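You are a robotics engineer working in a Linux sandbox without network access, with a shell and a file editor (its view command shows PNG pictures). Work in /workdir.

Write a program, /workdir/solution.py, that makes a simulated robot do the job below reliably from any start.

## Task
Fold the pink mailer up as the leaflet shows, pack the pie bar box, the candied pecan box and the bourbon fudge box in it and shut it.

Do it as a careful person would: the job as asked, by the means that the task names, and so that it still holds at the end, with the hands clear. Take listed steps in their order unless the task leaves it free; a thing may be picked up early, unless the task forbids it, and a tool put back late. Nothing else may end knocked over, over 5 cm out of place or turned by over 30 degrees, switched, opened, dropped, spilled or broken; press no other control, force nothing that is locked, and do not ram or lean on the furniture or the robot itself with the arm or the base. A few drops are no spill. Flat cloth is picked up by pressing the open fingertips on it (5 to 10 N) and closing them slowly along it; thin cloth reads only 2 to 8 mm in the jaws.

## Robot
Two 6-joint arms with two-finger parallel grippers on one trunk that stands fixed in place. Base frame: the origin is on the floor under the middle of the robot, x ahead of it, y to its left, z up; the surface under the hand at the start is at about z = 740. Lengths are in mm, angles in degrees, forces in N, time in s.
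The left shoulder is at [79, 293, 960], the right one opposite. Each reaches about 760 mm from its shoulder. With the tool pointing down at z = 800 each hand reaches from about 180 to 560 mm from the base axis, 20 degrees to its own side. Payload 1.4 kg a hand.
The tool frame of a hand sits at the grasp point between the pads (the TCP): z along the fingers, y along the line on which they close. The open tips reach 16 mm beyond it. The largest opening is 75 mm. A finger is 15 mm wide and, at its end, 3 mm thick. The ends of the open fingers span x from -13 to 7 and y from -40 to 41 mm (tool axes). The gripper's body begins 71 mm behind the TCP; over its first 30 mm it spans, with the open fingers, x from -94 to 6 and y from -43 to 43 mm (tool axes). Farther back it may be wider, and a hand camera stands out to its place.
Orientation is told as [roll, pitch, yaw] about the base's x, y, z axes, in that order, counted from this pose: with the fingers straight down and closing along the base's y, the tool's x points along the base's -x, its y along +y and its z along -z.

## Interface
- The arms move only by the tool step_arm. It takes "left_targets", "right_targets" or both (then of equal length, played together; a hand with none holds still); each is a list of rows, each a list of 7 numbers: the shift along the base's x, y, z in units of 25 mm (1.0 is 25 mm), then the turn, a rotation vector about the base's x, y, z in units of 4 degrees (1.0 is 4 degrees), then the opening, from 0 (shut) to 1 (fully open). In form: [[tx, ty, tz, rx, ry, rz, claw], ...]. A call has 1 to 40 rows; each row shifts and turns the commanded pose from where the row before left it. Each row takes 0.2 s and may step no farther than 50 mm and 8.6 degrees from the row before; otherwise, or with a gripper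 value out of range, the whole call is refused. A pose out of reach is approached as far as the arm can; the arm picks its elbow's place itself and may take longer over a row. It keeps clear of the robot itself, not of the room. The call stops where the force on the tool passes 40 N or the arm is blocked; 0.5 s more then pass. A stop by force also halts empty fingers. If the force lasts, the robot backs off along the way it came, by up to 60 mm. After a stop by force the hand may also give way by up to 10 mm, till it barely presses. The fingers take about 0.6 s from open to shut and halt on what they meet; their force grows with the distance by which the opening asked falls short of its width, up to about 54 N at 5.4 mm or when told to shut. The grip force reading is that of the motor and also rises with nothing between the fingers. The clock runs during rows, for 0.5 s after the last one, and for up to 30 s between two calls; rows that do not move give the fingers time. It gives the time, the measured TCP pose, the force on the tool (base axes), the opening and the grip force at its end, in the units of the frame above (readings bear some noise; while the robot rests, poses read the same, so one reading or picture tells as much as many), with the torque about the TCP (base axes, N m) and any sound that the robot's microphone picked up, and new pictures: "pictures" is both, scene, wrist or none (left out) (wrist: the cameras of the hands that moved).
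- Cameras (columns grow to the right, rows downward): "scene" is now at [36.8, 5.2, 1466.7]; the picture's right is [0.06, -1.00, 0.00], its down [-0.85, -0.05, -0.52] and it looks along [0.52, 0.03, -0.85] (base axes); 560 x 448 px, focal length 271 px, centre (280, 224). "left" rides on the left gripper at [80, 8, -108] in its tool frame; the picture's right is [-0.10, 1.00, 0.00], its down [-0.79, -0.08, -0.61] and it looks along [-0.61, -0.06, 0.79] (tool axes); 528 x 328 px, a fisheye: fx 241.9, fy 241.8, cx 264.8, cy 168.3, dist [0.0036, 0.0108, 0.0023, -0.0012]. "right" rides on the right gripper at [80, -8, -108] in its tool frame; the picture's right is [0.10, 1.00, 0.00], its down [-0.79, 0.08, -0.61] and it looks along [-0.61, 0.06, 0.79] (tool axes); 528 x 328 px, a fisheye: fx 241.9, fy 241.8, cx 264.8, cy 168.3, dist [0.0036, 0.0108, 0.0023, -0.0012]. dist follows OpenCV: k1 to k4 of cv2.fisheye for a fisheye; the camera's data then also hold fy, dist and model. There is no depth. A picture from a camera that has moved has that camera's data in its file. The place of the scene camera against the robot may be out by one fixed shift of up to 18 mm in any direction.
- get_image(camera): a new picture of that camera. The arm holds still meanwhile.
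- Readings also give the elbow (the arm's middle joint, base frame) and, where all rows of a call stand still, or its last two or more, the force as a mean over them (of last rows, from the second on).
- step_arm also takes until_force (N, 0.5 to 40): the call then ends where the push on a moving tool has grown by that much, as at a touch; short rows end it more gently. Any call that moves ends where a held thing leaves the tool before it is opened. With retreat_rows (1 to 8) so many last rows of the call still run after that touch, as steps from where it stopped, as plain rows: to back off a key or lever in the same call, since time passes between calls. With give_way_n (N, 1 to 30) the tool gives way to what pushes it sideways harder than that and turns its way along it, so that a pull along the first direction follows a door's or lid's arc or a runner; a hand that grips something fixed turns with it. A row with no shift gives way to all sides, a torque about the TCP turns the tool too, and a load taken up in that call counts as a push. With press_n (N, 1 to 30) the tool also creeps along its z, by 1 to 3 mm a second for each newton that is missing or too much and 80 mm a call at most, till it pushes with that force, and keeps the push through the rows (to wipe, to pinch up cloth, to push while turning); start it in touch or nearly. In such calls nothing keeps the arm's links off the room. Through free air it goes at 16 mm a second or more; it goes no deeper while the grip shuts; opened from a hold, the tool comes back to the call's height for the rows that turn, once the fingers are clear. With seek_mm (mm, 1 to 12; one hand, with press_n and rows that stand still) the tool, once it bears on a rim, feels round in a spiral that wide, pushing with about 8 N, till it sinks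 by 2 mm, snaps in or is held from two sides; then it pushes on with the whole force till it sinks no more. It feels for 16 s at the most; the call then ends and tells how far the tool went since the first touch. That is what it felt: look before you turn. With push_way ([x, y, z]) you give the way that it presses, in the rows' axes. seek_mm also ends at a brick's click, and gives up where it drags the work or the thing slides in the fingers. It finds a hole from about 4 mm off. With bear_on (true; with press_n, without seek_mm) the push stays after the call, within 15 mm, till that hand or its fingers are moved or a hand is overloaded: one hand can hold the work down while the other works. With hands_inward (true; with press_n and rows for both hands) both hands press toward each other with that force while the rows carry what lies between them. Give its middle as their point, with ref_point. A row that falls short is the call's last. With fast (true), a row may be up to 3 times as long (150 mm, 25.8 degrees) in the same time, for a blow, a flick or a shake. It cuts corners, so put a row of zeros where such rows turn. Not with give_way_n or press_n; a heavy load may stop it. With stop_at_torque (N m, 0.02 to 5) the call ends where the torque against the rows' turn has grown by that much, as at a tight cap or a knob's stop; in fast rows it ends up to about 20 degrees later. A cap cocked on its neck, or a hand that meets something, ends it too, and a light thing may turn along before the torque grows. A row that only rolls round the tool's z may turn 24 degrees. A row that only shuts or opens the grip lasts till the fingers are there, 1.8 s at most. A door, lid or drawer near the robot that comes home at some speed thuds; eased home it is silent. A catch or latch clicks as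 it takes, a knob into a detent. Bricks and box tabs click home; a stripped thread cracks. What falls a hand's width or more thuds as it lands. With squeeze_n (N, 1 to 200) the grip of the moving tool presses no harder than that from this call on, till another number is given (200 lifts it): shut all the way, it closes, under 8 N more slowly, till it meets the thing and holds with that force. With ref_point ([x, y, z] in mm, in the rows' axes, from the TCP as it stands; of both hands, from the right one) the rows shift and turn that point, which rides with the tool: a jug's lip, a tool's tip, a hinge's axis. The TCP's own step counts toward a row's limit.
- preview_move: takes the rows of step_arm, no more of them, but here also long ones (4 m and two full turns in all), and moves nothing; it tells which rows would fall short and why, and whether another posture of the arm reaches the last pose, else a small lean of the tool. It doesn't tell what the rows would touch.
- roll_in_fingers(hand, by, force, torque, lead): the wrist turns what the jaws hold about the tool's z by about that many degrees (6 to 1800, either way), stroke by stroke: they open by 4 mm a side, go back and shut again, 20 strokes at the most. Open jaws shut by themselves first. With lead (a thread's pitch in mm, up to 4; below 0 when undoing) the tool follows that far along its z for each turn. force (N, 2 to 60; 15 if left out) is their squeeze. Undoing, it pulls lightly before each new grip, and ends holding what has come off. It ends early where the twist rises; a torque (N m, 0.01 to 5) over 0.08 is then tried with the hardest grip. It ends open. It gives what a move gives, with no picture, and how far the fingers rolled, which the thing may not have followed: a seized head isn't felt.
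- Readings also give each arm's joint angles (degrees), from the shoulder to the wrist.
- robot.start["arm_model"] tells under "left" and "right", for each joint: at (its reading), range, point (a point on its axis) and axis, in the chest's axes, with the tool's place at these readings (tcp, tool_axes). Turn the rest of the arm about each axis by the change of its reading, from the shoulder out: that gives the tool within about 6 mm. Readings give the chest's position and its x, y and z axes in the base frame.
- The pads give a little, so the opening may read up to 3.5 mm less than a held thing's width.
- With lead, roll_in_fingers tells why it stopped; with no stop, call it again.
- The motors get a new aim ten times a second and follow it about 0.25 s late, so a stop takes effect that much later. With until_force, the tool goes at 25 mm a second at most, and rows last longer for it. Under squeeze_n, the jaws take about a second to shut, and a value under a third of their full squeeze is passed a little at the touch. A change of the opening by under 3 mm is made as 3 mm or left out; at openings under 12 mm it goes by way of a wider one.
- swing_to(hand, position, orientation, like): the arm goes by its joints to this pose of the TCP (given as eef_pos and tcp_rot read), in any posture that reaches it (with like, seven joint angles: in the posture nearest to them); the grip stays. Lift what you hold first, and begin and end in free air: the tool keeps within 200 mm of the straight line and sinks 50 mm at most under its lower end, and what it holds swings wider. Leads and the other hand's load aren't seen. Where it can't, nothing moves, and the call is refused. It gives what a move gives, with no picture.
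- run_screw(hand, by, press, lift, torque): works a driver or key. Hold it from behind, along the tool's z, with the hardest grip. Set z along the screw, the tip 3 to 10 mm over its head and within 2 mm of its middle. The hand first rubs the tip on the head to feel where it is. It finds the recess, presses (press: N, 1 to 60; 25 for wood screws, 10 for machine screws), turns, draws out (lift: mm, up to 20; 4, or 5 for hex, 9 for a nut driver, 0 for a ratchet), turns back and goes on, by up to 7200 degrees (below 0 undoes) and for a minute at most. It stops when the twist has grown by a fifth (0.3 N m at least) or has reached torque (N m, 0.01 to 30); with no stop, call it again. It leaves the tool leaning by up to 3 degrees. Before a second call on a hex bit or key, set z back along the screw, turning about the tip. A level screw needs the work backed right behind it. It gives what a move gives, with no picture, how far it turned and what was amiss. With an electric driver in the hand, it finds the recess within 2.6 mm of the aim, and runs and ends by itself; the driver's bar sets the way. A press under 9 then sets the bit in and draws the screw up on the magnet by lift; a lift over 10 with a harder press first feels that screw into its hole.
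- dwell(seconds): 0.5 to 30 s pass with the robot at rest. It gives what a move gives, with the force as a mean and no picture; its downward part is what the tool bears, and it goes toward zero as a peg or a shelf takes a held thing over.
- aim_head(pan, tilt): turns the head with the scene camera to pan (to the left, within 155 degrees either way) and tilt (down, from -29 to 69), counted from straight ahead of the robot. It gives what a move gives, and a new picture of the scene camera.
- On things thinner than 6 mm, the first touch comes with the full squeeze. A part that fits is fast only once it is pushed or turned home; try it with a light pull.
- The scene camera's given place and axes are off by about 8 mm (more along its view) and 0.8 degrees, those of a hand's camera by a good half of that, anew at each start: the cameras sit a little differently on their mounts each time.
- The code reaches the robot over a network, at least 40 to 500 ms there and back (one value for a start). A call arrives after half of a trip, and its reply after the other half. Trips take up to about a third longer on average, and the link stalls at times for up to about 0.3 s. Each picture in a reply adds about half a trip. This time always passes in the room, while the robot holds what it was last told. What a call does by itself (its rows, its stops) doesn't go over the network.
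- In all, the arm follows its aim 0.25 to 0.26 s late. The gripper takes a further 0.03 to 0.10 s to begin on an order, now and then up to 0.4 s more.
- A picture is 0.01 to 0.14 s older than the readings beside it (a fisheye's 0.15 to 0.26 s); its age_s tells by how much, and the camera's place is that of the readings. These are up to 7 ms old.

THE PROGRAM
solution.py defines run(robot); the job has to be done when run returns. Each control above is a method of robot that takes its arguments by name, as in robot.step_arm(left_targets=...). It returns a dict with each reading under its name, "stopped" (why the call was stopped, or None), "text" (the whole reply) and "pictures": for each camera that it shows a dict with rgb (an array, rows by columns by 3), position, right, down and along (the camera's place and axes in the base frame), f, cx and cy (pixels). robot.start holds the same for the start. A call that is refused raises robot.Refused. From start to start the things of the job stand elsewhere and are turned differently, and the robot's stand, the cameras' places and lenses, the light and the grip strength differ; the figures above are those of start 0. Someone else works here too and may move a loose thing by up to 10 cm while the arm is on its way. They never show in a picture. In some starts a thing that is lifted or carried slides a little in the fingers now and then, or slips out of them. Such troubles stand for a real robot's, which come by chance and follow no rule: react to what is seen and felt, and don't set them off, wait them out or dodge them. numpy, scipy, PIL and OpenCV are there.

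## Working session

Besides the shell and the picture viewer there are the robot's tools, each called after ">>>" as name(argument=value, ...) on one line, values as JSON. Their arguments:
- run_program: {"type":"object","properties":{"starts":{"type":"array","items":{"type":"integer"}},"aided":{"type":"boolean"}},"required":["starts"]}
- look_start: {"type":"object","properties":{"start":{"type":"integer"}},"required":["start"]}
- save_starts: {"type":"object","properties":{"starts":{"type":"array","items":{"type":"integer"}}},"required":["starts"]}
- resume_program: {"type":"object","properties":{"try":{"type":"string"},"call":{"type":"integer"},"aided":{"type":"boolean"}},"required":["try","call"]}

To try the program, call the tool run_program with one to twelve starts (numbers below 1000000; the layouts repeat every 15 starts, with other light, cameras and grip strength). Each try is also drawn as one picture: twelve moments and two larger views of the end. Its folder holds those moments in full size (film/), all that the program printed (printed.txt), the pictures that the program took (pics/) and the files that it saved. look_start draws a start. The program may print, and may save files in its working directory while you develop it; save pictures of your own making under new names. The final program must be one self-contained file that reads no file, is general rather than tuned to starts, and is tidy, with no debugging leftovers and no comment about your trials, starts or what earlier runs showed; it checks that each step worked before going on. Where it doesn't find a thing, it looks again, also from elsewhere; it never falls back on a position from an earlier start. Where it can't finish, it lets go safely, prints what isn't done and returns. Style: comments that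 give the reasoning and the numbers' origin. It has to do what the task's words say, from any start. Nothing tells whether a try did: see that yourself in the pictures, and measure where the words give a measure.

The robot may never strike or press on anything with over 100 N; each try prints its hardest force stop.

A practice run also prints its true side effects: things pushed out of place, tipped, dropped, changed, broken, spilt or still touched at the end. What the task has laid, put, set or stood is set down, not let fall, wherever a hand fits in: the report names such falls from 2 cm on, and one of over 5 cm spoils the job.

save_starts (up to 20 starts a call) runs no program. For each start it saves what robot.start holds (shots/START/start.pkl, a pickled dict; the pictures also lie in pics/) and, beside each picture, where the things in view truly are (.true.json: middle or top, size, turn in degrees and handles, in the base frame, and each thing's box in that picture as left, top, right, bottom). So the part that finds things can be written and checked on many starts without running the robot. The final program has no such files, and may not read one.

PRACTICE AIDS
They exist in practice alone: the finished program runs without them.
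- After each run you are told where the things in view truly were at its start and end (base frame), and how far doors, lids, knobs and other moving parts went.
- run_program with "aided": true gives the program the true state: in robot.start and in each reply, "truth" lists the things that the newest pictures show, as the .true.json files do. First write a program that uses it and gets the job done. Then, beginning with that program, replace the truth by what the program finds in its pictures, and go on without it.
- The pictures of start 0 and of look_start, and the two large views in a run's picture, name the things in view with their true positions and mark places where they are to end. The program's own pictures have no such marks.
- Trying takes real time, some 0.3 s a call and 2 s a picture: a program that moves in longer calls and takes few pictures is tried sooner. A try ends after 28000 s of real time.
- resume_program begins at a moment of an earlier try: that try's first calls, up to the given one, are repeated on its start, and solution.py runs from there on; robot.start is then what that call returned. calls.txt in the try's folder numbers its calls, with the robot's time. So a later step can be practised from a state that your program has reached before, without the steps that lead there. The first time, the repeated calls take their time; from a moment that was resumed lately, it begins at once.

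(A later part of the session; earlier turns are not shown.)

```bash
cd /workdir && cp -r src src_102 && ./mk final && cp solution.py final_103.py && wc solution.py && awk 'length>120' solution.py | wc -l && python3 -m py_compile solution.py && python3 -m pyflakes solution.py; grep -n -i -E "truth|cheat|debug|start [0-9]|trial|open\(|pickle|imwrite|\.save" solution.py
```

```text
 1782 13081 89433 solution.py
0
466:            trials = [x + sign * size * d for d in np.diag(steps) for sign in (1, -1)]
467:            scores = [score(t) for t in trials]
470:            x, best = trials[int(np.argmax(scores))], max(scores)
494:        trials = [box.but(**{name: a}) for a in (box[name], *np.arange(low, 125, 7.))]
496:            trials += [trial.but(lid=box['lid'] + box['back'] - trial['back']) for trial in trials[1:]]
497:        scores = [overlap(views, trial) - .6 * abs(trial.state - expected.state).sum() for trial in trials]
498:        box.state = trials[int(np.argmax(scores))].state
python3.13: No module named pyflakes
```

```bash
cd /workdir && sed -n 1,520p solution.py
```

```text
"""Fold a flat roll-end mailer, pack three small boxes in it and shut it.

Plan
  1. Find the flat blank and use its known outline to calibrate both arms and all three cameras.
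  2. Put the goods out of the way, then fold in the leaflet's order: front and back walls, ears,
     side walls with their inner walls and tabs, lid wings.
  3. Pack the goods side by side and shut the lid with wings and tuck flap inside.
After every step both hands withdraw and the three cameras measure the mailer's place and all its
creases. The next step is chosen from that measurement, so a step that failed is simply done again.

Units: mm, degrees, N. "Box frame": origin under the middle of the mailer's floor, X toward the lid,
Y to its left, Z up from the table. A side s is +1 for left and -1 for right.
"""
import collections
import contextlib
import copy
import re

import cv2
import numpy as np
from scipy.spatial.transform import Rotation

# ------------------------------------------------------------------------------------- geometry


def V(*a):
    return np.array(a, float)


def unit(v):
    return v / np.linalg.norm(v)


def cos(a):
    return np.cos(np.radians(a))


def sin(a):
    return np.sin(np.radians(a))


def wrap(a):
    return (a + 180) % 360 - 180


def rv(*v):
    """Rotation matrix of a rotation vector in degrees."""
    return cv2.Rodrigues(np.radians(V(*v)))[0]


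def to_rv(R):
    """Rotation vector, in degrees, of a matrix."""
    return np.degrees(Rotation.from_matrix(R).as_rotvec())


def yawed(a):
    """Rotation matrix of a turn about the vertical."""
    return rv(0, 0, a)


UP = V(0, 0, 1)
DOWNWARD = np.diag([-1., 1., -1.])      # tool axes with the fingers straight down
HAND = {1: 'left', -1: 'right'}
TIP = V(1, 0, 16)                       # fingertips in the tool frame
TABLE = 740.                            # the calibration keeps the table at this height
CARD = 2.6                              # thickness of the board


def lean(s, tilt, fwd=0, yaw=0):
    """Tool axes: turned inward by yaw, then leaning out to side s by tilt and pointing ahead by fwd."""
    return rv(-s * tilt, -fwd, 0) @ yawed(-s * yaw) @ DOWNWARD


def square(s, tilt, fwd):
    """Like lean, but the jaws close exactly across a crease that runs along X."""
    return rv(-s * tilt, 0, 0) @ rv(0, -fwd, 0) @ DOWNWARD


def _panels():
    """name: (parent, point on the hinge, direction away from it, outline), measured on the flat blank."""
    panels = {
        'floor': (None, None, None, [(-64, -103), (64, -103), (64, 103), (-64, 103)]),
        'front': ('floor', (-64, 0), (-1, 0), [(-64, -100), (-64, 100), (-127, 100), (-127, 12), (-119, 7),
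                                               (-117, 0), (-119, -7), (-127, -12), (-127, -100)]),
        'back': ('floor', (64, 0), (1, 0), [(64, -100), (127, -100), (127, 100), (64, 100)]),
        'lid': ('back', (127, 0), (1, 0), [(127, -93), (251, -93), (251, 93), (127, 93)]),
        'tuck': ('lid', (251, 0), (1, 0), [(251, -87), (290, -87), (303, -78), (308, -62), (308, 62),
                                           (303, 78), (290, 87), (251, 87)])}
    ear = [(66, 100), (125, 100), (122.5, 133), (110, 158.4), (66, 158.4)]
    wing = [(128, 92), (246.5, 92), (226, 145.5), (190, 146), (175, 142), (155, 130), (137.5, 113.5)]
    for s, side in HAND.items():
        for name, parent, y, outline in (
                ('front ear', 'front', 100, [(-x, y) for x, y in ear]),
                ('back ear', 'back', 100, ear),
                ('wing', 'lid', 92, wing),
                ('outer', 'floor', 103, [(-64, 103), (64, 103), (64, 166), (-64, 166)]),
                ('top', side + ' outer', 166, [(-62, 166), (62, 166), (62, 173), (-62, 173)]),
                ('inner', side + ' top', 173, [(-61, 173), (61, 173), (59.5, 233.5), (-59.5, 233.5)])):
            panels[f'{side} {name}'] = (parent, (0, s * y), (0, s), [(x, s * y) for x, y in outline])
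    return panels


PANELS = _panels()
NAMES = list(PANELS)
PARENT = [NAMES.index(p[0]) if p[0] else -1 for p in PANELS.values()]
HINGE = np.array([(*(p[1] or (0, 0)), 0) for p in PANELS.values()], float)
AXIS = np.array([(p[2][1], -p[2][0], 0) if p[2] else (0, 0, 0) for p in PANELS.values()], float)


class Box:
    """The mailer's state: x, y, yaw, then the angle of each panel against its parent."""

    def __init__(self, pose=(0, 0, 0)):
        self.state = np.r_[pose, np.zeros(len(NAMES) - 1)]

    def __getitem__(self, name):
        return self.state[2 + NAMES.index(name)]

    def __setitem__(self, name, angle):
        self.state[2 + NAMES.index(name)] = angle

    @property
    def pose(self):
        return self.state[:3]

    @property
    def axes(self):
        return yawed(self.state[2])

    def but(self, pose=None, **angles):
        """A copy with another pose or other angles."""
        box = copy.deepcopy(self)
        if pose is not None:
            box.state[:3] = pose
        for name, angle in angles.items():
            box[name] = angle
        return box

    def to_base(self, p):
        return V(*self.state[:2], TABLE) + np.asarray(p, float) @ self.axes.T

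    def from_base(self, p):
        return (p - V(*self.state[:2], TABLE)) @ self.axes

    def frames(self):
        """For each panel the rotation and shift that take its flat coordinates to the base frame."""
        Rs, ts = [self.axes], [self.to_base((0, 0, CARD / 2))]
        for k in range(1, len(NAMES)):
            R, t, Q = Rs[PARENT[k]], ts[PARENT[k]], rv(*AXIS[k] * self.state[2 + k])
            Rs.append(R @ Q)
            ts.append(t + R @ (HINGE[k] - Q @ HINGE[k]))
        return np.array(Rs), np.array(ts)

    def on(self, name, *p):
        """Box-frame place of the point that lies at p when the panel is flat."""
        Rs, ts = self.frames()
        k = NAMES.index(name)
        return self.from_base(Rs[k] @ V(*p) + ts[k])


class Arm:
    """Kinematics of one arm from the robot's own model."""

    def __init__(self, start, hand):
        model = start['arm_model'][hand]
        chest, origin = np.array(start['chest axes'], float).T, V(*start['chest position'])
        self.used = [i for i, r in enumerate(model['range']) if r[1] > r[0]]
        self.q0, self.limits, points, axes = (np.array(model[k], float)[self.used]
                                              for k in ('at', 'range', 'point', 'axis'))
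        self.points = points @ chest.T + origin
        self.axes = np.array([unit(chest @ a) for a in axes])
        self.p0 = chest @ model['tcp'] + origin
        self.R0 = Rotation.from_matrix(chest @ np.array(model['tool_axes']).T).as_matrix()
        self.offsets = np.zeros(6)      # true joint angles less their readings

    def fk(self, q):
        """TCP, tool axes, and a point and the direction of each joint's axis."""
        R, t, points, axes = np.eye(3), np.zeros(3), [], []
        for axis, point, angle in zip(self.axes, self.points, q - self.q0):
            points.append(R @ point + t)
            axes.append(R @ axis)
            Q = rv(*axis * angle)
            R, t = R @ Q, t + R @ (point - Q @ point)
        return R @ self.p0 + t, R @ self.R0, np.array(points), np.array(axes)

    def ik(self, p, R, q):
        """Damped least squares from q; gives the joints and the miss (mm; 1 rad counts 200 mm)."""
        for _ in range(40):
            p1, R1, points, axes = self.fk(q)
            miss = np.r_[p - p1, 200 * np.radians(to_rv(R @ R1.T))]
            if np.linalg.norm(miss) < .05:
                break
            J = np.vstack([np.cross(axes, p1 - points).T, 200 * axes.T])
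            d = np.degrees(np.linalg.solve(J.T @ J + 25 * np.eye(6), J.T @ miss))
            q = np.clip(q + d * min(1, 20 / (abs(d).max() + 1e-9)), *self.limits.T)
        return q, np.linalg.norm(miss)

    def shifted(self, p, R, q, dq):
        """The pose (p, R) near joints q after these joints have turned by dq."""
        (p1, R1), (p2, R2) = self.fk(q)[:2], self.fk(q + dq)[:2]
        return p + p2 - p1, R2 @ R1.T @ R

    def slack(self, way):
        """Degrees to the nearest joint stop in this pose, below 0 if it is out of reach.

        The elbow's last 15 degrees are not counted: a straight arm cannot push."""
        q, miss = self.ik(way.tcp(), way.R, self.q0)
        room = np.minimum(q - self.limits[:, 0], self.limits[:, 1] - q) - V(0, 0, 15, 0, 0, 0)
        return -miss if miss > 1 else room.min()


class Way:
    """A waypoint: tip place p, tool axes R, opening w, and the force F to put on the work.

    p is the place of the finger on the tool's +y or -y side (finger = 1, -1) or lies midway (0)."""

    def __init__(self, p, R, w=0., finger=0, F=(0, 0, 0)):
        self.p, self.R, self.w, self.finger, self.F = V(*p), R, w, finger, V(*F)

    def tcp(self):
        return self.p - self.R @ (TIP + V(0, self.finger * self.w / 2, 0))

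    def but(self, shift=(0, 0, 0), w=None, F=None):
        """A shifted copy, or one with another opening or force."""
        return Way(self.p + shift, self.R, self.w if w is None else w, self.finger, self.F if F is None else F)


# --------------------------------------------------------------------------------------- vision


class View:
    """One picture with its camera: place p and axes R (right, down, along) in the base frame."""

    def __init__(self, picture, p, R):
        self.p, self.R = p, R
        self.f = V(picture['f'], picture.get('fy', picture['f']))
        self.centre = V(picture['cx'], picture['cy'])
        self.dist = picture.get('dist')
        rgb = np.asarray(picture['rgb'])
        self.size = V(rgb.shape[1], rgb.shape[0])
        # Differences of log colours depend little on shading; the 12 keeps dark pixels from being noisy.
        self.log = np.log(cv2.GaussianBlur(rgb.astype(np.float32), (0, 0), .7) + 12)
        self.pink = (self.log[..., 0] + self.log[..., 2]) / 2 - self.log[..., 1]
        self.glare = (rgb[..., 0] > 226) & (rgb[..., 2] > 208)      # overexposed card is as white as a wall
        self.white = (rgb[..., 1] > 230).astype(np.uint8)           # where even green is washed out, no edge shows
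        self.hidden = np.zeros(rgb.shape[:2], np.uint8)
        if self.dist is not None:       # the black corners of a fisheye picture
            black = cv2.morphologyEx((rgb.max(2) < 14).astype(np.uint8), cv2.MORPH_OPEN, np.ones((5, 5)))
            self.hidden = cv2.dilate(black, np.ones((9, 9)))
        self.card = None

    def _bend(self, t):
        return 1 + t * t * np.polyval(np.asarray(self.dist)[::-1], t * t)

    def project(self, P):
        """Pixels of base-frame points."""
        d = (P - self.p) @ self.R
        if self.dist is None:
            return self.centre + self.f * d[..., :2] / np.maximum(d[..., 2:], 20)
        r = np.linalg.norm(d[..., :2], axis=-1, keepdims=True) + 1e-9
        t = np.arctan2(r, d[..., 2:])
        return self.centre + self.f * d[..., :2] / r * t * self._bend(np.minimum(t, 1.6))

    def rays(self, uv):
        """Base-frame directions of pixels."""
        xy = (uv - self.centre) / self.f
        r = np.linalg.norm(xy, axis=-1, keepdims=True) + 1e-9
        t = np.arctan(r) if self.dist is None else r / self._bend(r / self._bend(r))
        return np.concatenate([xy / r * np.sin(t), np.cos(t)], -1) @ self.R.T

    @staticmethod
    def pick(image, uv, outside=0):
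        """The image's values at the pixels uv."""
        grid = uv.astype(np.float32).reshape(len(uv), -1, 2)
        values = cv2.remap(image, grid, None, cv2.INTER_LINEAR, borderValue=outside)
        return values.reshape(*uv.shape[:-1], *image.shape[2:])

    def fill(self, outlines, hull=False):
        """Mask of the polygons (or of their convex hulls) whose corners are given in the base frame."""
        mask = np.zeros_like(self.hidden)
        for outline in outlines:
            if ((outline - self.p) @ self.R[:, 2]).max() > 0:       # from behind a fisheye it would wrap round
                uv = np.round(self.project(outline) * 8).astype(np.int32)
                cv2.fillPoly(mask, [cv2.convexHull(uv) if hull else uv], 1, shift=3)
        return mask

    def hide(self, solids):
        """Leaves out what these convex solids cover, and rates every other pixel from -1 to 1 for card."""
        ahead = [P[(P - self.p) @ self.R[:, 2] > 20] for P in solids]
        self.hidden |= cv2.dilate(self.fill([P for P in ahead if len(P) > 2], hull=True), np.ones((5, 5)))
        # Wood is the least pink large surface; the card lies 0.16 to 0.28 above it, grey 0.04. In glare the card
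        # pales, so less is asked of it, and nothing counts against it.
        above = self.pink - np.percentile(self.pink[self.hidden == 0], 20)
        rating = np.where(self.glare, np.maximum(above - .05, 0), above - .11) / .04
        self.card = np.clip(rating, -1, 1) * (self.hidden == 0)


def cuboid(lo, hi):
    return np.array([(x, y, z) for x in (lo[0], hi[0]) for y in (lo[1], hi[1]) for z in (lo[2], hi[2])], float)


def arm_solids(arm, q, width, own_camera):
    """Convex solids round an arm; its own camera sees only the gripper."""
    p, R, joints, _ = arm.fk(q)
    # A finger widens from its tip to its carriage, by 45 degrees on the tool's -x side.
    finger = np.vstack([cuboid((-8, -2, 18), (9, 5, 18)), cuboid((-58, -2, -34), (10, 27, -34)),
                        cuboid((-96, -2, -66), (10, 29, -50))]) + (0, width / 2, 0)
    parts = [finger, finger * (1, -1, 1), cuboid((-96, -45, -90), (10, 45, -54))]
    if own_camera:
        return [P @ R.T + p for P in parts]
    parts += [cuboid((-80, -36, -200), (-8, 36, -86)), cuboid((-10, -22, -140), (104, 22, -104))]
    ball = np.vstack([cuboid((-.6,) * 3, (.6,) * 3), np.eye(3), -np.eye(3)])
    links = [np.vstack([joints[i] + r * ball, joints[i + 1] + r * ball])
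             for i, r in ((1, 70), (2, 60), (3, 62), (4, 50))]
    return [P @ R.T + p for P in parts] + links


PLATE = cuboid((0, -420, 850), (165, 420, 890))         # the plate that the arms stand on


def _outlines():
    """Points every 6 mm along each panel's outline with outward normals, and each panel's convex hull."""
    panel, points, normals, hulls = [], [], [], []
    for k, name in enumerate(NAMES):
        corners = np.array(PANELS[name][3], np.float32)
        if cv2.contourArea(corners, True) < 0:
            corners = corners[::-1]
        for a, b in zip(corners, np.roll(corners, -1, 0)):
            n = max(1, round(np.linalg.norm(b - a) / 6))
            along = unit(b - a)
            for t in (np.arange(n) + .5) / n:
                panel.append(k)
                points.append((*(a + t * (b - a)), 0))
                normals.append((along[1], -along[0], 0))
        hull = cv2.convexHull(corners)[:, 0].astype(float)
        out = np.array([unit(e)[::-1] * (1, -1) for e in np.roll(hull, -1, 0) - hull])
        hulls.append((out.T, (out * hull).sum(1)))
    return np.array(panel), np.array(points, float), np.array(normals, float), hulls


EDGE_PANEL, EDGE_POINT, EDGE_NORMAL, HULLS = _outlines()
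EDGE_SPLIT = np.flatnonzero(np.diff(EDGE_PANEL)) + 1
MOVES = np.eye(len(NAMES), dtype=bool)                  # MOVES[k, j]: panel k swings with crease j
for _k in range(1, len(NAMES)):
    MOVES[_k] |= MOVES[PARENT[_k]]


def outline_points(Rs, ts):
    return np.einsum('nij,nj->ni', Rs[EDGE_PANEL], EDGE_POINT) + ts[EDGE_PANEL]


def outlines(box):
    """Each panel's outline in the base frame."""
    return np.split(outline_points(*box.frames()), EDGE_SPLIT)


def overlap(views, box):
    """Card pixels less other pixels inside the mailer's silhouette, summed over the views."""
    polygons = outlines(box)
    return sum(float(np.vdot(view.fill(polygons).astype(np.float32), view.card)) for view in views)


def cast(Rs, ts, eye, rays):
    """Distance along each ray to the first panel that it meets, and that panel (-1: none)."""
    far, hit = np.full(len(rays), np.inf), np.full(len(rays), -1)
    for k, (R, t, (normals, reach)) in enumerate(zip(Rs, ts, HULLS)):
        o, d = (eye - t) @ R, rays @ R
        u = (np.sign(o[2]) * CARD / 2 - o[2]) / (d[:, 2] + 1e-12)
        met = (u > 0) & (u < far) & ((o[:2] + u[:, None] * d[:, :2]) @ normals < reach + .4).all(1)
        far[met], hit[met] = u[met], k
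    return far, hit


def visible_edges(view, Rs, ts):
    """Outline points that the view shows: place, pixel, outward normal, panel, whether card lies behind."""
    R = Rs[EDGE_PANEL]
    X = outline_points(Rs, ts)
    facing = ((view.p - X) * R[:, :, 2]).sum(1)
    X = X + np.sign(facing)[:, None] * R[:, :, 2] * CARD / 2
    out = np.einsum('nij,nj->ni', R, EDGE_NORMAL)
    uv, distance = view.project(X), np.linalg.norm(X - view.p, axis=1)
    along = view.project(X + np.cross(R[:, :, 2], out)) - uv
    n = along[:, ::-1] * (1, -1) / (np.linalg.norm(along, axis=1, keepdims=True) + 1e-9)
    n *= np.sign((n * (view.project(X + out) - uv)).sum(1))[:, None]
    far, hit = cast(Rs, ts, view.p, view.rays(np.clip(np.r_[uv - 1.5 * n, uv + 2.5 * n], 0, view.size)))
    inside, beyond = np.split(hit, 2)
    flush = (abs((R[:, :, 2] * Rs[beyond, :, 2]).sum(1)) > .97) & (far[len(X):] < distance + 12)
    shown = ((inside == EDGE_PANEL) & ~flush & (abs(facing) > .06 * distance)
             & (uv > 4).all(1) & (uv < view.size - 5).all(1) & (view.pick(view.hidden, uv, 1) == 0))
    return X[shown], uv[shown], n[shown], EDGE_PANEL[shown], beyond[shown] >= 0


def seek_edges(view, uv, n, inner, reach):
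    """Looks along the normals for the edge; gives its offset in pixels and its strength.

    Against the table an edge is a drop in pinkness; against other card it is a step in brightness."""
    steps = np.arange(-reach - 2, reach + 3.)
    line = uv[:, None] + steps[:, None] * n[:, None]

    def drop(image):
        p = view.pick(image, line)
        return (p[:, :-4] + p[:, 1:-3] - p[:, 3:-1] - p[:, 4:]) / 2

    r = drop(view.pink) / .2
    r = np.where(inner[:, None], np.maximum(r, abs(drop(view.log[..., 0])) / .3), r)
    hidden = view.pick(view.hidden, line, 1) > 0
    r[hidden[:, :-4] | hidden[:, 4:]] = 0
    near = np.exp(-.5 * (steps[2:-2] / reach) ** 2)
    i = ((np.minimum(r, 1) + .2 * r) * near)[:, 1:-1].argmax(1) + 1
    a, b, c = (r[np.arange(len(i)), i + k] for k in (-1, 0, 1))
    return steps[2:-2][i] + np.clip((a - c) / (2 * np.minimum(a - 2 * b + c, -1e-6)), -1, 1), b


def fit_edges(views, box, spread, play, reaches):
    """Robust least squares of the mailer's state and of a small shift of each camera on the edges seen.

    spread and play are the standard deviations expected of the state and of a camera (mm, degrees).
    Box and views are changed. Gives the edges' information matrix and the share of the silhouette matched."""
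    m = len(box.state)
    prior = np.diag(1 / np.r_[spread, np.tile(np.repeat(play, 3), len(views))] ** 2)
    total = np.zeros(len(prior))
    for reach in reaches:
        Rs, ts = box.frames()
        hinges, axes = np.einsum('kij,kj->ki', Rs, HINGE) + ts, np.einsum('kij,kj->ki', Rs, AXIS)
        axes[0] = UP
        rows = []
        for i, view in enumerate(views):
            X, uv, n, panel, inner = visible_edges(view, Rs, ts)
            if not len(X):
                continue
            offset, strength = seek_edges(view, uv, n, inner, reach)
            G = np.stack([((view.project(X + e / 10) - uv) * n).sum(1) * 10 for e in np.eye(3)], 1)
            J = np.zeros((len(X), len(prior)))
            J[:, :2] = G[:, :2]
            J[:, 2:m] = np.radians((np.cross(axes, X[:, None] - hinges) * G[:, None]).sum(2)) * MOVES[panel]
            J[:, m + 6 * i:m + 6 * i + 6] = -np.c_[G, np.radians(np.cross(X - view.p, G))]
            rows.append((J, offset, strength, inner, view.pick(view.white, uv) > 0))
        if not rows:
            return 0 * prior, 0
        J, offset, strength, inner, white = map(np.concatenate, zip(*rows))
        trust = np.clip((strength - .2) / .3, 0, 1) * np.where(inner, .3, 1) / 4     # 2 px for a good edge
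        x = np.zeros(len(prior))
        for k in range(8):
            miss = offset - J @ x
            w = trust / (1 + (miss / max(.8, reach / (2 + 1.2 * k))) ** 2) ** 2
            info = J.T @ (J * w[:, None])
            x = np.linalg.solve(info + prior, J.T @ (w * offset) - prior @ total)
        total += x
        box.state += x[:m]
        for view, d in zip(views, x[m:].reshape(-1, 6)):
            view.p, view.R = view.p + d[:3], rv(*d[3:]) @ view.R
    matched = (abs(miss) < 1.5) & (strength > .3) & ~inner
    return info, matched.sum() / max(40, (matched | ~inner & ~white).sum())


def spreads(pose, creases):
    """Standard deviations of the state; 3 mm of place count as a degree of yaw."""
    return np.r_[pose, pose, pose / 3, np.full(len(NAMES) - 1, creases)]


def climb(score, x, steps, halvings):
    """Coordinate ascent of score from x, in steps that are halved so many times."""
    x, best = V(*x), score(x)
    for size in .5 ** np.arange(halvings + 1):
        for _ in range(12):
            trials = [x + sign * size * d for d in np.diag(steps) for sign in (1, -1)]
            scores = [score(t) for t in trials]
            if max(scores) <= best:
                break
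            x, best = trials[int(np.argmax(scores))], max(scores)
    return x, best


def search_pose(views, box):
    """The mailer's pose from anywhere on the table, for its present shape; views[0] is the scene camera's."""
    view = views[0]
    centres = [P.mean(0) for P in outlines(box.but((0, 0, 0)))]
    probes = np.vstack([c + .75 * (P[::5] - c) for c, P in zip(centres, outlines(box.but((0, 0, 0))))])
    grid = np.array([(x, y, 0) for x in range(220, 700, 15) for y in range(-360, 400, 15)], float)
    card, found = cv2.GaussianBlur(view.card, (0, 0), 1.5), []
    for yaw in range(-180, 180, 10):
        score = view.pick(card, view.project(grid[:, None] + probes @ yawed(yaw).T)).mean(1)
        pose = (*grid[score.argmax(), :2], yaw)
        found.append((overlap(views, box.but(pose)), pose))
    tops = [climb(lambda p: overlap(views, box.but(p)), pose, (12, 12, 4), 2) for _, pose in sorted(found)[-4:]]
    return max(tops, key=lambda top: top[1])[0]


def scan_creases(views, box, names):
    """Tries each named crease over its whole range. The expected angle wins where the views cannot tell."""
    expected = box.but()
    for name in 2 * list(names):
        low = -70 if name == 'lid' else -30 if 'ear' in name else 0
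        trials = [box.but(**{name: a}) for a in (box[name], *np.arange(low, 125, 7.))]
        if name == 'back':      # the lid makes most of the silhouette, so it is also tried pointing as it does
            trials += [trial.but(lid=box['lid'] + box['back'] - trial['back']) for trial in trials[1:]]
        scores = [overlap(views, trial) - .6 * abs(trial.state - expected.state).sum() for trial in trials]
        box.state = trials[int(np.argmax(scores))].state


def measure(views, expected, creases, bent):
    """The share of the silhouette that is matched, and the mailer's state, from what it is expected to be.

    The named creases are searched. While the match is poor the search widens: to all that were ever bent, then to
    the whole table, as someone may have moved the mailer."""
    found = []
    for names, anywhere in ((creases, False), (bent, False), (creases, True)):
        box, cameras = expected.but(), [copy.copy(view) for view in views]
        if anywhere:
            box.state[:3] = search_pose(views, box)
        for _ in range(2):
            box.state[:3] = climb(lambda p: overlap(views, box.but(p)), box.pose, (8, 8, 3), 2)[0]
            scan_creases(views, box, names)
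        _, matched = fit_edges(cameras, box, spreads(6, 6), (.8, .25), (7, 5, 4, 3, 2))
        if not found or matched > found[0] + .03:
            found = matched, box
        if found[0] > .78:
            break
    return found
```

>>> run_program(starts=[250,251,252,253,254,255,256,257,258,259,260,261])

```text
start 250: the program ran to its end; ended at 999 s after 340 calls; force stops 0; side effects: none; picture: runs/103_start250/film.png
truly, at the start (base frame, mm): pink mailer middle [403.0, 2.0, 741.0], turned -95.0 degrees; pie bar box middle [452.0, 451.0, 750.0], turned -39.0 degrees; pink mailer inside top [407.0, 2.0, 743.0], turned -95.0 degrees; candied pecan box middle [526.0, 282.0, 750.0], turned -170.0 degrees; bourbon fudge box middle [488.0, -385.0, 750.0], turned -78.0 degrees; pink mailer right front ear middle [297.0, -117.0, 741.0], turned to -0.0 degrees (shut 90.0, open 0.0); pink mailer left inner wall middle [421.0, 205.0, 741.0], turned to 0.0 degrees (shut 90.0, open 0.0); pink mailer right outer wall middle [390.0, -132.0, 741.0], turned to 0.0 degrees (shut 90.0, open 0.0); pink mailer right wall top middle [387.0, -167.0, 741.0], turned to 0.0 degrees (shut 90.0, open 0.0); pink mailer left wall top middle [418.0, 171.0, 741.0], turned to 0.0 degrees (shut 90.0, open 0.0); pink mailer left front ear middle [321.0, 139.0, 741.0], turned to -0.0 degrees (shut 90.0, open 0.0); pink mailer right inner wall middle [384.0, -201.0, 741.0], turned to 0.0 degrees (shut 90.0, open 0.0); pink mailer left outer wall middle [415.0, 137.0, 741.0], turned to 0.0 degrees (shut 90.0, open 0.0); pink mailer front wall middle [308.0, 11.0, 741.0], turned to 0.0 degrees (shut 90.0, open 0.0); pink mailer right back ear middle [485.0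, -135.0, 741.0], turned to 0.0 degrees (shut 90.0, open 0.0); pink mailer left back ear middle [508.0, 121.0, 741.0], turned to 0.0 degrees (shut 90.0, open 0.0)
truly, at the end (base frame, mm): pink mailer front wall middle [396.0, 109.0, 773.0], turned to 89.2 degrees (shut 90.0, open 0.0); pink mailer lid middle [402.0, 44.0, 802.0], turned to 90.9 degrees (shut 90.0, open 0.0); pink mailer left wall top middle [501.0, 53.0, 805.0], turned to 82.3 degrees (shut 90.0, open 0.0); pink mailer right wall top middle [302.0, 36.0, 805.0], turned to 82.6 degrees (shut 90.0, open 0.0); pink mailer back wall middle [407.0, -19.0, 773.0], turned to 91.2 degrees (shut 90.0, open 0.0); pink mailer left inner wall middle [498.0, 53.0, 774.0], turned to 97.0 degrees (shut 90.0, open 0.0); pink mailer right inner wall middle [306.0, 36.0, 774.0], turned to 96.7 degrees (shut 90.0, open 0.0); pink mailer left outer wall middle [505.0, 54.0, 773.0], turned to 89.6 degrees (shut 90.0, open 0.0); pink mailer right outer wall middle [298.0, 35.0, 773.0], turned to 89.6 degrees (shut 90.0, open 0.0)
truly, parts that move: pink mailer right front ear turns from 90 (shut) to 0 (open) degrees: -0 at the start, -68.1 to 167.2 on the way, 89.6 at the end; pink mailer left inner wall turns from 90 (shut) to 0 (open) degrees: 0 at the start, -0.1 to 110.5 on the way, 97 at the end; pink mailer right outer wall turns from 90 (shut) to 0 (open) degrees: 0 at the start, 0 to 90.4 on the way, 89.6 at the end; pink mailer right wall top turns from 90 (shut) to 0 (open) degrees: 0 at the start, 0 to 99.5 on the way, 82.6 at the end; pink mailer left wall top turns from 90 (shut) to 0 (open) degrees: 0 at the start, 0 to 100 on the way, 82.3 at the end; pink mailer left front ear turns from 90 (shut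) to 0 (open) degrees: -0 at the start, -68.1 to 166.2 on the way, 89.6 at the end; pink mailer right inner wall turns from 90 (shut) to 0 (open) degrees: 0 at the start, 0 to 110.3 on the way, 96.7 at the end; pink mailer left outer wall turns from 90 (shut) to 0 (open) degrees: 0 at the start, -0.1 to 90.4 on the way, 89.6 at the end

start 251: the program ran to its end; ended at 1005 s after 341 calls; force stops 0; side effects: none; picture: runs/103_start251/film.png
truly, at the start (base frame, mm): pink mailer middle [459.0, 104.0, 741.0], turned -45.0 degrees; pie bar box middle [402.0, 491.0, 750.0], turned 166.0 degrees; pink mailer inside top [462.0, 106.0, 743.0], turned -45.0 degrees; candied pecan box middle [571.0, 464.0, 750.0], turned 81.0 degrees; bourbon fudge box middle [499.0, -405.0, 750.0], turned 1.0 degrees; pink mailer front wall middle [392.0, 36.0, 741.0], turned to 0.0 degrees (shut 90.0, open 0.0); pink mailer left inner wall middle [315.0, 248.0, 741.0], turned to 0.0 degrees (shut 90.0, open 0.0); pink mailer left front ear middle [302.0, 128.0, 741.0], turned to -0.0 degrees (shut 90.0, open 0.0); pink mailer left wall top middle [339.0, 224.0, 741.0], turned to 0.0 degrees (shut 90.0, open 0.0); pink mailer left outer wall middle [364.0, 199.0, 741.0], turned to 0.0 degrees (shut 90.0, open 0.0); pink mailer right front ear middle [483.0, -54.0, 741.0], turned to -0.0 degrees (shut 90.0, open 0.0); pink mailer left back ear middle [435.0, 261.0, 741.0], turned to 0.0 degrees (shut 90.0, open 0.0); pink mailer left lid wing middle [513.0, 320.0, 741.0], turned to 0.0 degrees (shut 90.0, open 0.0); pink mailer right outer wall middle [554.0, 8.0, 741.0], turned to 0.0 degrees (shut 90.0, open 0.0); pink mailer back wall middle [527.0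, 171.0, 741.0], turned to -0.0 degrees (shut 90.0, open 0.0); pink mailer right wall top middle [579.0, -17.0, 741.0], turned to 0.0 degrees (shut 90.0, open 0.0)
truly, at the end (base frame, mm): pink mailer front wall middle [393.0, 106.0, 773.0], turned to 89.4 degrees (shut 90.0, open 0.0); pink mailer tuck flap middle [394.0, 103.0, 772.0], turned to 88.5 degrees (shut 90.0, open 0.0); pink mailer lid middle [401.0, 41.0, 802.0], turned to 91.1 degrees (shut 90.0, open 0.0); pink mailer left wall top middle [500.0, 54.0, 805.0], turned to 83.7 degrees (shut 90.0, open 0.0); pink mailer right wall top middle [301.0, 30.0, 805.0], turned to 83.5 degrees (shut 90.0, open 0.0); pink mailer back wall middle [408.0, -21.0, 773.0], turned to 91.0 degrees (shut 90.0, open 0.0); pink mailer left inner wall middle [496.0, 53.0, 774.0], turned to 95.6 degrees (shut 90.0, open 0.0); pink mailer left outer wall middle [504.0, 54.0, 773.0], turned to 89.6 degrees (shut 90.0, open 0.0); pink mailer right inner wall middle [305.0, 31.0, 774.0], turned to 95.8 degrees (shut 90.0, open 0.0); pink mailer right outer wall middle [298.0, 30.0, 773.0], turned to 89.6 degrees (shut 90.0, open 0.0)
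truly, parts that move: pink mailer front wall turns from 90 (shut) to 0 (open) degrees: 0 at the start, -0.1 to 159.1 on the way, 89.4 at the end; pink mailer left inner wall turns from 90 (shut) to 0 (open) degrees: 0 at the start, -0.1 to 110 on the way, 95.6 at the end; pink mailer left front ear turns from 90 (shut) to 0 (open) degrees: -0 at the start, -67.1 to 165.8 on the way, 89.6 at the end; pink mailer left wall top turns from 90 (shut) to 0 (open) degrees: 0 at the start, 0 to 99.3 on the way, 83.7 at the end; pink mailer left outer wall turns from 90 (shut) to 0 (open) degrees: 0 at the start, 0 to 90.4 on the way, 89.6 at the end; pink mailer right front ear turns from 90 (shut) to 0 (open) degrees: -0 at the start, -67.1 to 166 on the way, 89.6 at the end; pink mailer left back ear turns from 90 (shut) to 0 (open) degrees: 0 at the start, -53.5 to 156.4 on the way, 89.6 at the end; pink mailer left lid wing turns from 90 (shut) to 0 (open) degrees: 0 at the start, -1.7 to 172 on the way, 94.7 at the end

start 252: the program ran to its end; ended at 1177 s after 359 calls; force stops 0; side effects: none; picture: runs/103_start252/film.png
truly, at the start (base frame, mm): pink mailer middle [363.0, -15.0, 741.0], turned -134.0 degrees; pie bar box middle [307.0, 307.0, 750.0], turned -144.0 degrees; pink mailer inside top [366.0, -18.0, 743.0], turned -134.0 degrees; candied pecan box middle [537.0, 256.0, 750.0], turned 6.0 degrees; bourbon fudge box middle [426.0, -349.0, 750.0], turned 167.0 degrees; pink mailer right outer wall middle [270.0, -113.0, 741.0], turned to 0.0 degrees (shut 90.0, open 0.0); pink mailer right back ear middle [343.0, -173.0, 741.0], turned to 0.0 degrees (shut 90.0, open 0.0); pink mailer right wall top middle [246.0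, -138.0, 741.0], turned to 0.0 degrees (shut 90.0, open 0.0); pink mailer right inner wall middle [222.0, -163.0, 741.0], turned to 0.0 degrees (shut 90.0, open 0.0); pink mailer back wall middle [433.0, -81.0, 741.0], turned to -0.0 degrees (shut 90.0, open 0.0); pink mailer right front ear middle [206.0, -43.0, 741.0], turned to -0.0 degrees (shut 90.0, open 0.0); pink mailer left front ear middle [384.0, 143.0, 741.0], turned to -0.0 degrees (shut 90.0, open 0.0); pink mailer front wall middle [294.0, 51.0, 741.0], turned to 0.0 degrees (shut 90.0, open 0.0); pink mailer right lid wing middle [422.0, -230.0, 741.0], turned to 0.0 degrees (shut 90.0, open 0.0); pink mailer lid middle [500.0, -146.0, 741.0], turned to 0.0 degrees (shut 90.0, open 0.0); pink mailer left outer wall middle [456.0, 83.0, 741.0], turned to 0.0 degrees (shut 90.0, open 0.0)
truly, at the end (base frame, mm): pink mailer front wall middle [389.0, 99.0, 773.0], turned to 89.3 degrees (shut 90.0, open 0.0); pink mailer tuck flap middle [389.0, 96.0, 772.0], turned to 88.5 degrees (shut 90.0, open 0.0); pink mailer lid middle [394.0, 34.0, 802.0], turned to 91.1 degrees (shut 90.0, open 0.0); pink mailer left wall top middle [494.0, 43.0, 805.0], turned to 83.6 degrees (shut 90.0, open 0.0); pink mailer right wall top middle [294.0, 27.0, 805.0], turned to 81.6 degrees (shut 90.0, open 0.0); pink mailer back wall middle [399.0, -29.0, 773.0], turned to 91.1 degrees (shut 90.0, open 0.0); pink mailer left inner wall middle [490.0, 42.0, 774.0], turned to 95.7 degrees (shut 90.0, open 0.0); pink mailer left outer wall middle [497.0, 43.0, 773.0], turned to 89.6 degrees (shut 90.0, open 0.0); pink mailer right inner wall middle [298.0, 27.0, 774.0], turned to 97.6 degrees (shut 90.0, open 0.0); pink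 mailer right outer wall middle [291.0, 27.0, 773.0], turned to 89.6 degrees (shut 90.0, open 0.0)
truly, parts that move: pink mailer right outer wall turns from 90 (shut) to 0 (open) degrees: 0 at the start, -0.1 to 90.4 on the way, 89.6 at the end; pink mailer right back ear turns from 90 (shut) to 0 (open) degrees: 0 at the start, -71.5 to 157.9 on the way, 89.6 at the end; pink mailer right wall top turns from 90 (shut) to 0 (open) degrees: 0 at the start, -1.3 to 97.4 on the way, 81.6 at the end; pink mailer right inner wall turns from 90 (shut) to 0 (open) degrees: 0 at the start, -1 to 110.7 on the way, 97.6 at the end; pink mailer back wall turns from 90 (shut) to 0 (open) degrees: -0 at the start, -0.7 to 160.3 on the way, 91.1 at the end; pink mailer right front ear turns from 90 (shut) to 0 (open) degrees: -0 at the start, -69.5 to 166.6 on the way, 89.6 at the end; pink mailer left front ear turns from 90 (shut) to 0 (open) degrees: -0 at the start, -69.5 to 165.9 on the way, 89.6 at the end; pink mailer front wall turns from 90 (shut) to 0 (open) degrees: 0 at the start, 0 to 159.6 on the way, 89.3 at the end

start 253: the program ran to its end; ended at 1026 s after 351 calls; force stops 0; side effects: none; picture: runs/103_start253/film.png
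truly, at the start (base frame, mm): pink mailer middle [452.0, 54.0, 741.0], turned -124.0 degrees; pie bar box middle [409.0, 417.0, 750.0], turned 73.0 degrees; pink mailer inside top [456.0, 51.0, 743.0], turned -124.0 degrees; candied pecan box middle [692.0, 342.0, 750.0], turned 9.0 degrees; bourbon fudge box middle [503.0, -201.0, 750.0], turned 48.0 degrees; pink mailer right front ear middle [302.0, 0.0, 741.0], turned to -0.0 degrees (shut 90.0, open 0.0); pink mailer right inner wall middle [338.0, -115.0, 741.0], turned to 0.0 degrees (shut 90.0, open 0.0); pink mailer right wall top middle [357.0, -87.0, 741.0], turned to 0.0 degrees (shut 90.0, open 0.0); pink mailer right outer wall middle [377.0, -58.0, 741.0], turned to 0.0 degrees (shut 90.0, open 0.0); pink mailer right back ear middle [458.0, -106.0, 741.0], turned to 0.0 degrees (shut 90.0, open 0.0); pink mailer front wall middle [373.0, 107.0, 741.0], turned to 0.0 degrees (shut 90.0, open 0.0); pink mailer left front ear middle [446.0, 213.0, 741.0], turned to -0.0 degrees (shut 90.0, open 0.0); pink mailer back wall middle [531.0, 0.0, 741.0], turned to -0.0 degrees (shut 90.0, open 0.0); pink mailer left outer wall middle [528.0, 165.0, 741.0], turned to 0.0 degrees (shut 90.0, open 0.0); pink mailer left wall top middle [548.0, 194.0, 741.0], turned to 0.0 degrees (shut 90.0, open 0.0); pink mailer right lid wing middle [545.0, -149.0, 741.0], turned to 0.0 degrees (shut 90.0, open 0.0)
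truly, at the end (base frame, mm): pink mailer front wall middle [394.0, 106.0, 773.0], turned to 89.2 degrees (shut 90.0, open 0.0); pink mailer lid middle [401.0, 42.0, 802.0], turned to 90.9 degrees (shut 90.0, open 0.0); pink mailer left wall top middle [501.0, 52.0, 805.0], turned to 82.1 degrees (shut 90.0, open 0.0); pink mailer right wall top middle [301.0, 32.0, 805.0], turned to 82.2 degrees (shut 90.0, open 0.0); pink mailer back wall middle [407.0, -21.0, 773.0], turned to 91.2 degrees (shut 90.0, open 0.0); pink mailer left inner wall middle [497.0, 52.0, 774.0], turned to 97.2 degrees (shut 90.0, open 0.0); pink mailer left outer wall middle [504.0, 53.0, 773.0], turned to 89.6 degrees (shut 90.0, open 0.0); pink mailer right inner wall middle [305.0, 33.0, 774.0], turned to 97.1 degrees (shut 90.0, open 0.0); pink mailer right outer wall middle [298.0, 32.0, 773.0], turned to 89.6 degrees (shut 90.0, open 0.0)
truly, parts that move: pink mailer right front ear turns from 90 (shut) to 0 (open) degrees: -0 at the start, -69.1 to 166.3 on the way, 89.6 at the end; pink mailer right inner wall turns from 90 (shut) to 0 (open) degrees: 0 at the start, 0 to 112.1 on the way, 97.1 at the end; pink mailer right wall top turns from 90 (shut) to 0 (open) degrees: 0 at the start, -0.1 to 99.1 on the way, 82.2 at the end; pink mailer right outer wall turns from 90 (shut) to 0 (open) degrees: 0 at the start, -0.1 to 90.4 on the way, 89.6 at the end; pink mailer right back ear turns from 90 (shut) to 0 (open) degrees: 0 at the start, -46.4 to 155.5 on the way, 89.6 at the end; pink mailer front wall turns from 90 (shut) to 0 (open) degrees: 0 at the start, 0 to 159.5 on the way, 89.2 at the end; pink mailer left front ear turns from 90 (shut) to 0 (open) degrees: -0 at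 the start, -69.1 to 165.7 on the way, 89.6 at the end; pink mailer back wall turns from 90 (shut) to 0 (open) degrees: -0 at the start, -0.8 to 153.2 on the way, 91.2 at the end

start 254: the program ran to its end; ended at 1112 s after 347 calls; force stops 0; side effects: none; picture: runs/103_start254/film.png
truly, at the start (base frame, mm): pink mailer middle [513.0, -52.0, 741.0], turned 9.0 degrees; pie bar box middle [312.0, 320.0, 750.0], turned 22.0 degrees; pink mailer inside top [513.0, -48.0, 743.0], turned 9.0 degrees; candied pecan box middle [497.0, 393.0, 750.0], turned -5.0 degrees; bourbon fudge box middle [377.0, -222.0, 750.0], turned 52.0 degrees; pink mailer left inner wall middle [312.0, -83.0, 741.0], turned to 0.0 degrees (shut 90.0, open 0.0); pink mailer left wall top middle [346.0, -78.0, 741.0], turned to 0.0 degrees (shut 90.0, open 0.0); pink mailer left outer wall middle [380.0, -72.0, 741.0], turned to 0.0 degrees (shut 90.0, open 0.0); pink mailer left lid wing middle [370.0, 119.0, 741.0], turned to 0.0 degrees (shut 90.0, open 0.0); pink mailer left back ear middle [372.0, 22.0, 741.0], turned to 0.0 degrees (shut 90.0, open 0.0); pink mailer left front ear middle [401.0, -164.0, 741.0], turned to -0.0 degrees (shut 90.0, open 0.0); pink mailer tuck flap middle [471.0, 225.0, 741.0], turned to -0.0 degrees (shut 90.0, open 0.0); pink mailer lid middle [485.0, 136.0, 741.0], turned to 0.0 degrees (shut 90.0, open 0.0); pink mailer back wall middle [499.0, 43.0, 741.0], turned to -0.0 degrees (shut 90.0, open 0.0); pink mailer front wall middle [528.0, -146.0, 741.0], turned to 0.0 degrees (shut 90.0, open 0.0); pink mailer right lid wing middle [599.0, 155.0, 741.0], turned to 0.0 degrees (shut 90.0, open 0.0)
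truly, at the end (base frame, mm): pink mailer front wall middle [408.0, 95.0, 773.0], turned to 89.2 degrees (shut 90.0, open 0.0); pink mailer lid middle [411.0, 30.0, 802.0], turned to 90.9 degrees (shut 90.0, open 0.0); pink mailer right wall top middle [311.0, 26.0, 805.0], turned to 80.3 degrees (shut 90.0, open 0.0); pink mailer left wall top middle [511.0, 35.0, 805.0], turned to 83.6 degrees (shut 90.0, open 0.0); pink mailer back wall middle [414.0, -33.0, 773.0], turned to 91.2 degrees (shut 90.0, open 0.0); pink mailer right inner wall middle [314.0, 26.0, 775.0], turned to 98.9 degrees (shut 90.0, open 0.0); pink mailer left inner wall middle [507.0, 35.0, 774.0], turned to 95.7 degrees (shut 90.0, open 0.0); pink mailer right outer wall middle [307.0, 25.0, 773.0], turned to 89.6 degrees (shut 90.0, open 0.0); pink mailer left outer wall middle [514.0, 35.0, 773.0], turned to 89.6 degrees (shut 90.0, open 0.0)
truly, parts that move: pink mailer left inner wall turns from 90 (shut) to 0 (open) degrees: 0 at the start, 0 to 108.4 on the way, 95.7 at the end; pink mailer left wall top turns from 90 (shut) to 0 (open) degrees: 0 at the start, -0.1 to 99.7 on the way, 83.6 at the end; pink mailer left outer wall turns from 90 (shut) to 0 (open) degrees: 0 at the start, 0 to 90.4 on the way, 89.6 at the end; pink mailer left lid wing turns from 90 (shut) to 0 (open) degrees: 0 at the start, -2.5 to 172 on the way, 95.1 at the end; pink mailer left back ear turns from 90 (shut) to 0 (open) degrees: 0 at the start, -55.8 to 158.5 on the way, 89.6 at the end; pink mailer left front ear turns from 90 (shut) to 0 (open) degrees: -0 at the start, -67.3 to 166.1 on the way, 89.6 at the end; pink mailer tuck flap turns from 90 (shut) to 0 (open) degrees: -0 at the start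, -0 to 111.1 on the way, 88.7 at the end; pink mailer lid turns from 90 (shut) to 0 (open) degrees: 0 at the start, -48.6 to 90.9 on the way, 90.9 at the end

start 255: the program ran to its end; ended at 1163 s after 347 calls; force stops 0; side effects: none; picture: runs/103_start255/film.png
truly, at the start (base frame, mm): pink mailer middle [470.0, 28.0, 741.0], turned 126.0 degrees; pie bar box middle [590.0, 273.0, 750.0], turned -43.0 degrees; pink mailer inside top [467.0, 26.0, 743.0], turned 126.0 degrees; candied pecan box middle [342.0, 393.0, 750.0], turned -176.0 degrees; bourbon fudge box middle [421.0, -357.0, 750.0], turned -54.0 degrees; pink mailer lid middle [317.0, -83.0, 741.0], turned to 0.0 degrees (shut 90.0, open 0.0); pink mailer tuck flap middle [244.0, -136.0, 741.0], turned to -0.0 degrees (shut 90.0, open 0.0); pink mailer left lid wing middle [383.0, -177.0, 741.0], turned to 0.0 degrees (shut 90.0, open 0.0); pink mailer back wall middle [393.0, -28.0, 741.0], turned to -0.0 degrees (shut 90.0, open 0.0); pink mailer right lid wing middle [248.0, 10.0, 741.0], turned to 0.0 degrees (shut 90.0, open 0.0); pink mailer right inner wall middle [351.0, 194.0, 741.0], turned to 0.0 degrees (shut 90.0, open 0.0); pink mailer left back ear middle [469.0, -131.0, 741.0], turned to 0.0 degrees (shut 90.0, open 0.0); pink mailer right wall top middle [371.0, 166.0, 741.0], turned to 0.0 degrees (shut 90.0, open 0.0); pink mailer right outer wall middle [392.0, 138.0, 741.0], turned to 0.0 degrees (shut 90.0, open 0.0); pink mailer right back ear middle [319.0, 77.0, 741.0], turned to 0.0 degrees (shut 90.0, open 0.0); pink mailer right front ear middle [472.0, 187.0, 741.0], turned to -0.0 degrees (shut 90.0, open 0.0)
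truly, at the end (base frame, mm): pink mailer front wall middle [402.0, 97.0, 773.0], turned to 89.2 degrees (shut 90.0, open 0.0); pink mailer tuck flap middle [402.0, 94.0, 772.0], turned to 88.7 degrees (shut 90.0, open 0.0); pink mailer lid middle [406.0, 33.0, 802.0], turned to 90.9 degrees (shut 90.0, open 0.0); pink mailer left wall top middle [506.0, 40.0, 805.0], turned to 81.8 degrees (shut 90.0, open 0.0); pink mailer right wall top middle [306.0, 26.0, 805.0], turned to 82.7 degrees (shut 90.0, open 0.0); pink mailer left inner wall middle [502.0, 39.0, 774.0], turned to 97.5 degrees (shut 90.0, open 0.0); pink mailer left outer wall middle [509.0, 40.0, 773.0], turned to 89.6 degrees (shut 90.0, open 0.0); pink mailer back wall middle [410.0, -30.0, 773.0], turned to 91.2 degrees (shut 90.0, open 0.0); pink mailer right inner wall middle [310.0, 26.0, 774.0], turned to 96.6 degrees (shut 90.0, open 0.0); pink mailer right outer wall middle [303.0, 26.0, 773.0], turned to 89.6 degrees (shut 90.0, open 0.0)
truly, parts that move: pink mailer lid turns from 90 (shut) to 0 (open) degrees: 0 at the start, -49.5 to 90.9 on the way, 90.9 at the end; pink mailer tuck flap turns from 90 (shut) to 0 (open) degrees: -0 at the start, -0 to 118.1 on the way, 88.7 at the end; pink mailer left lid wing turns from 90 (shut) to 0 (open) degrees: 0 at the start, -3.2 to 172 on the way, 95.9 at the end; pink mailer back wall turns from 90 (shut) to 0 (open) degrees: -0 at the start, -0.7 to 155.7 on the way, 91.2 at the end; pink mailer right lid wing turns from 90 (shut) to 0 (open) degrees: 0 at the start, -3.2 to 172 on the way, 95.7 at the end; pink mailer right inner wall turns from 90 (shut) to 0 (open) degrees: 0 at the start, 0 to 110.4 on the way, 96.6 at the end;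 pink mailer left back ear turns from 90 (shut) to 0 (open) degrees: 0 at the start, -56.3 to 159.2 on the way, 89.6 at the end; pink mailer right wall top turns from 90 (shut) to 0 (open) degrees: 0 at the start, 0 to 99.6 on the way, 82.7 at the end

start 256: the program ran to its end; ended at 962 s after 337 calls; force stops 0; side effects: none; picture: runs/103_start256/film.png
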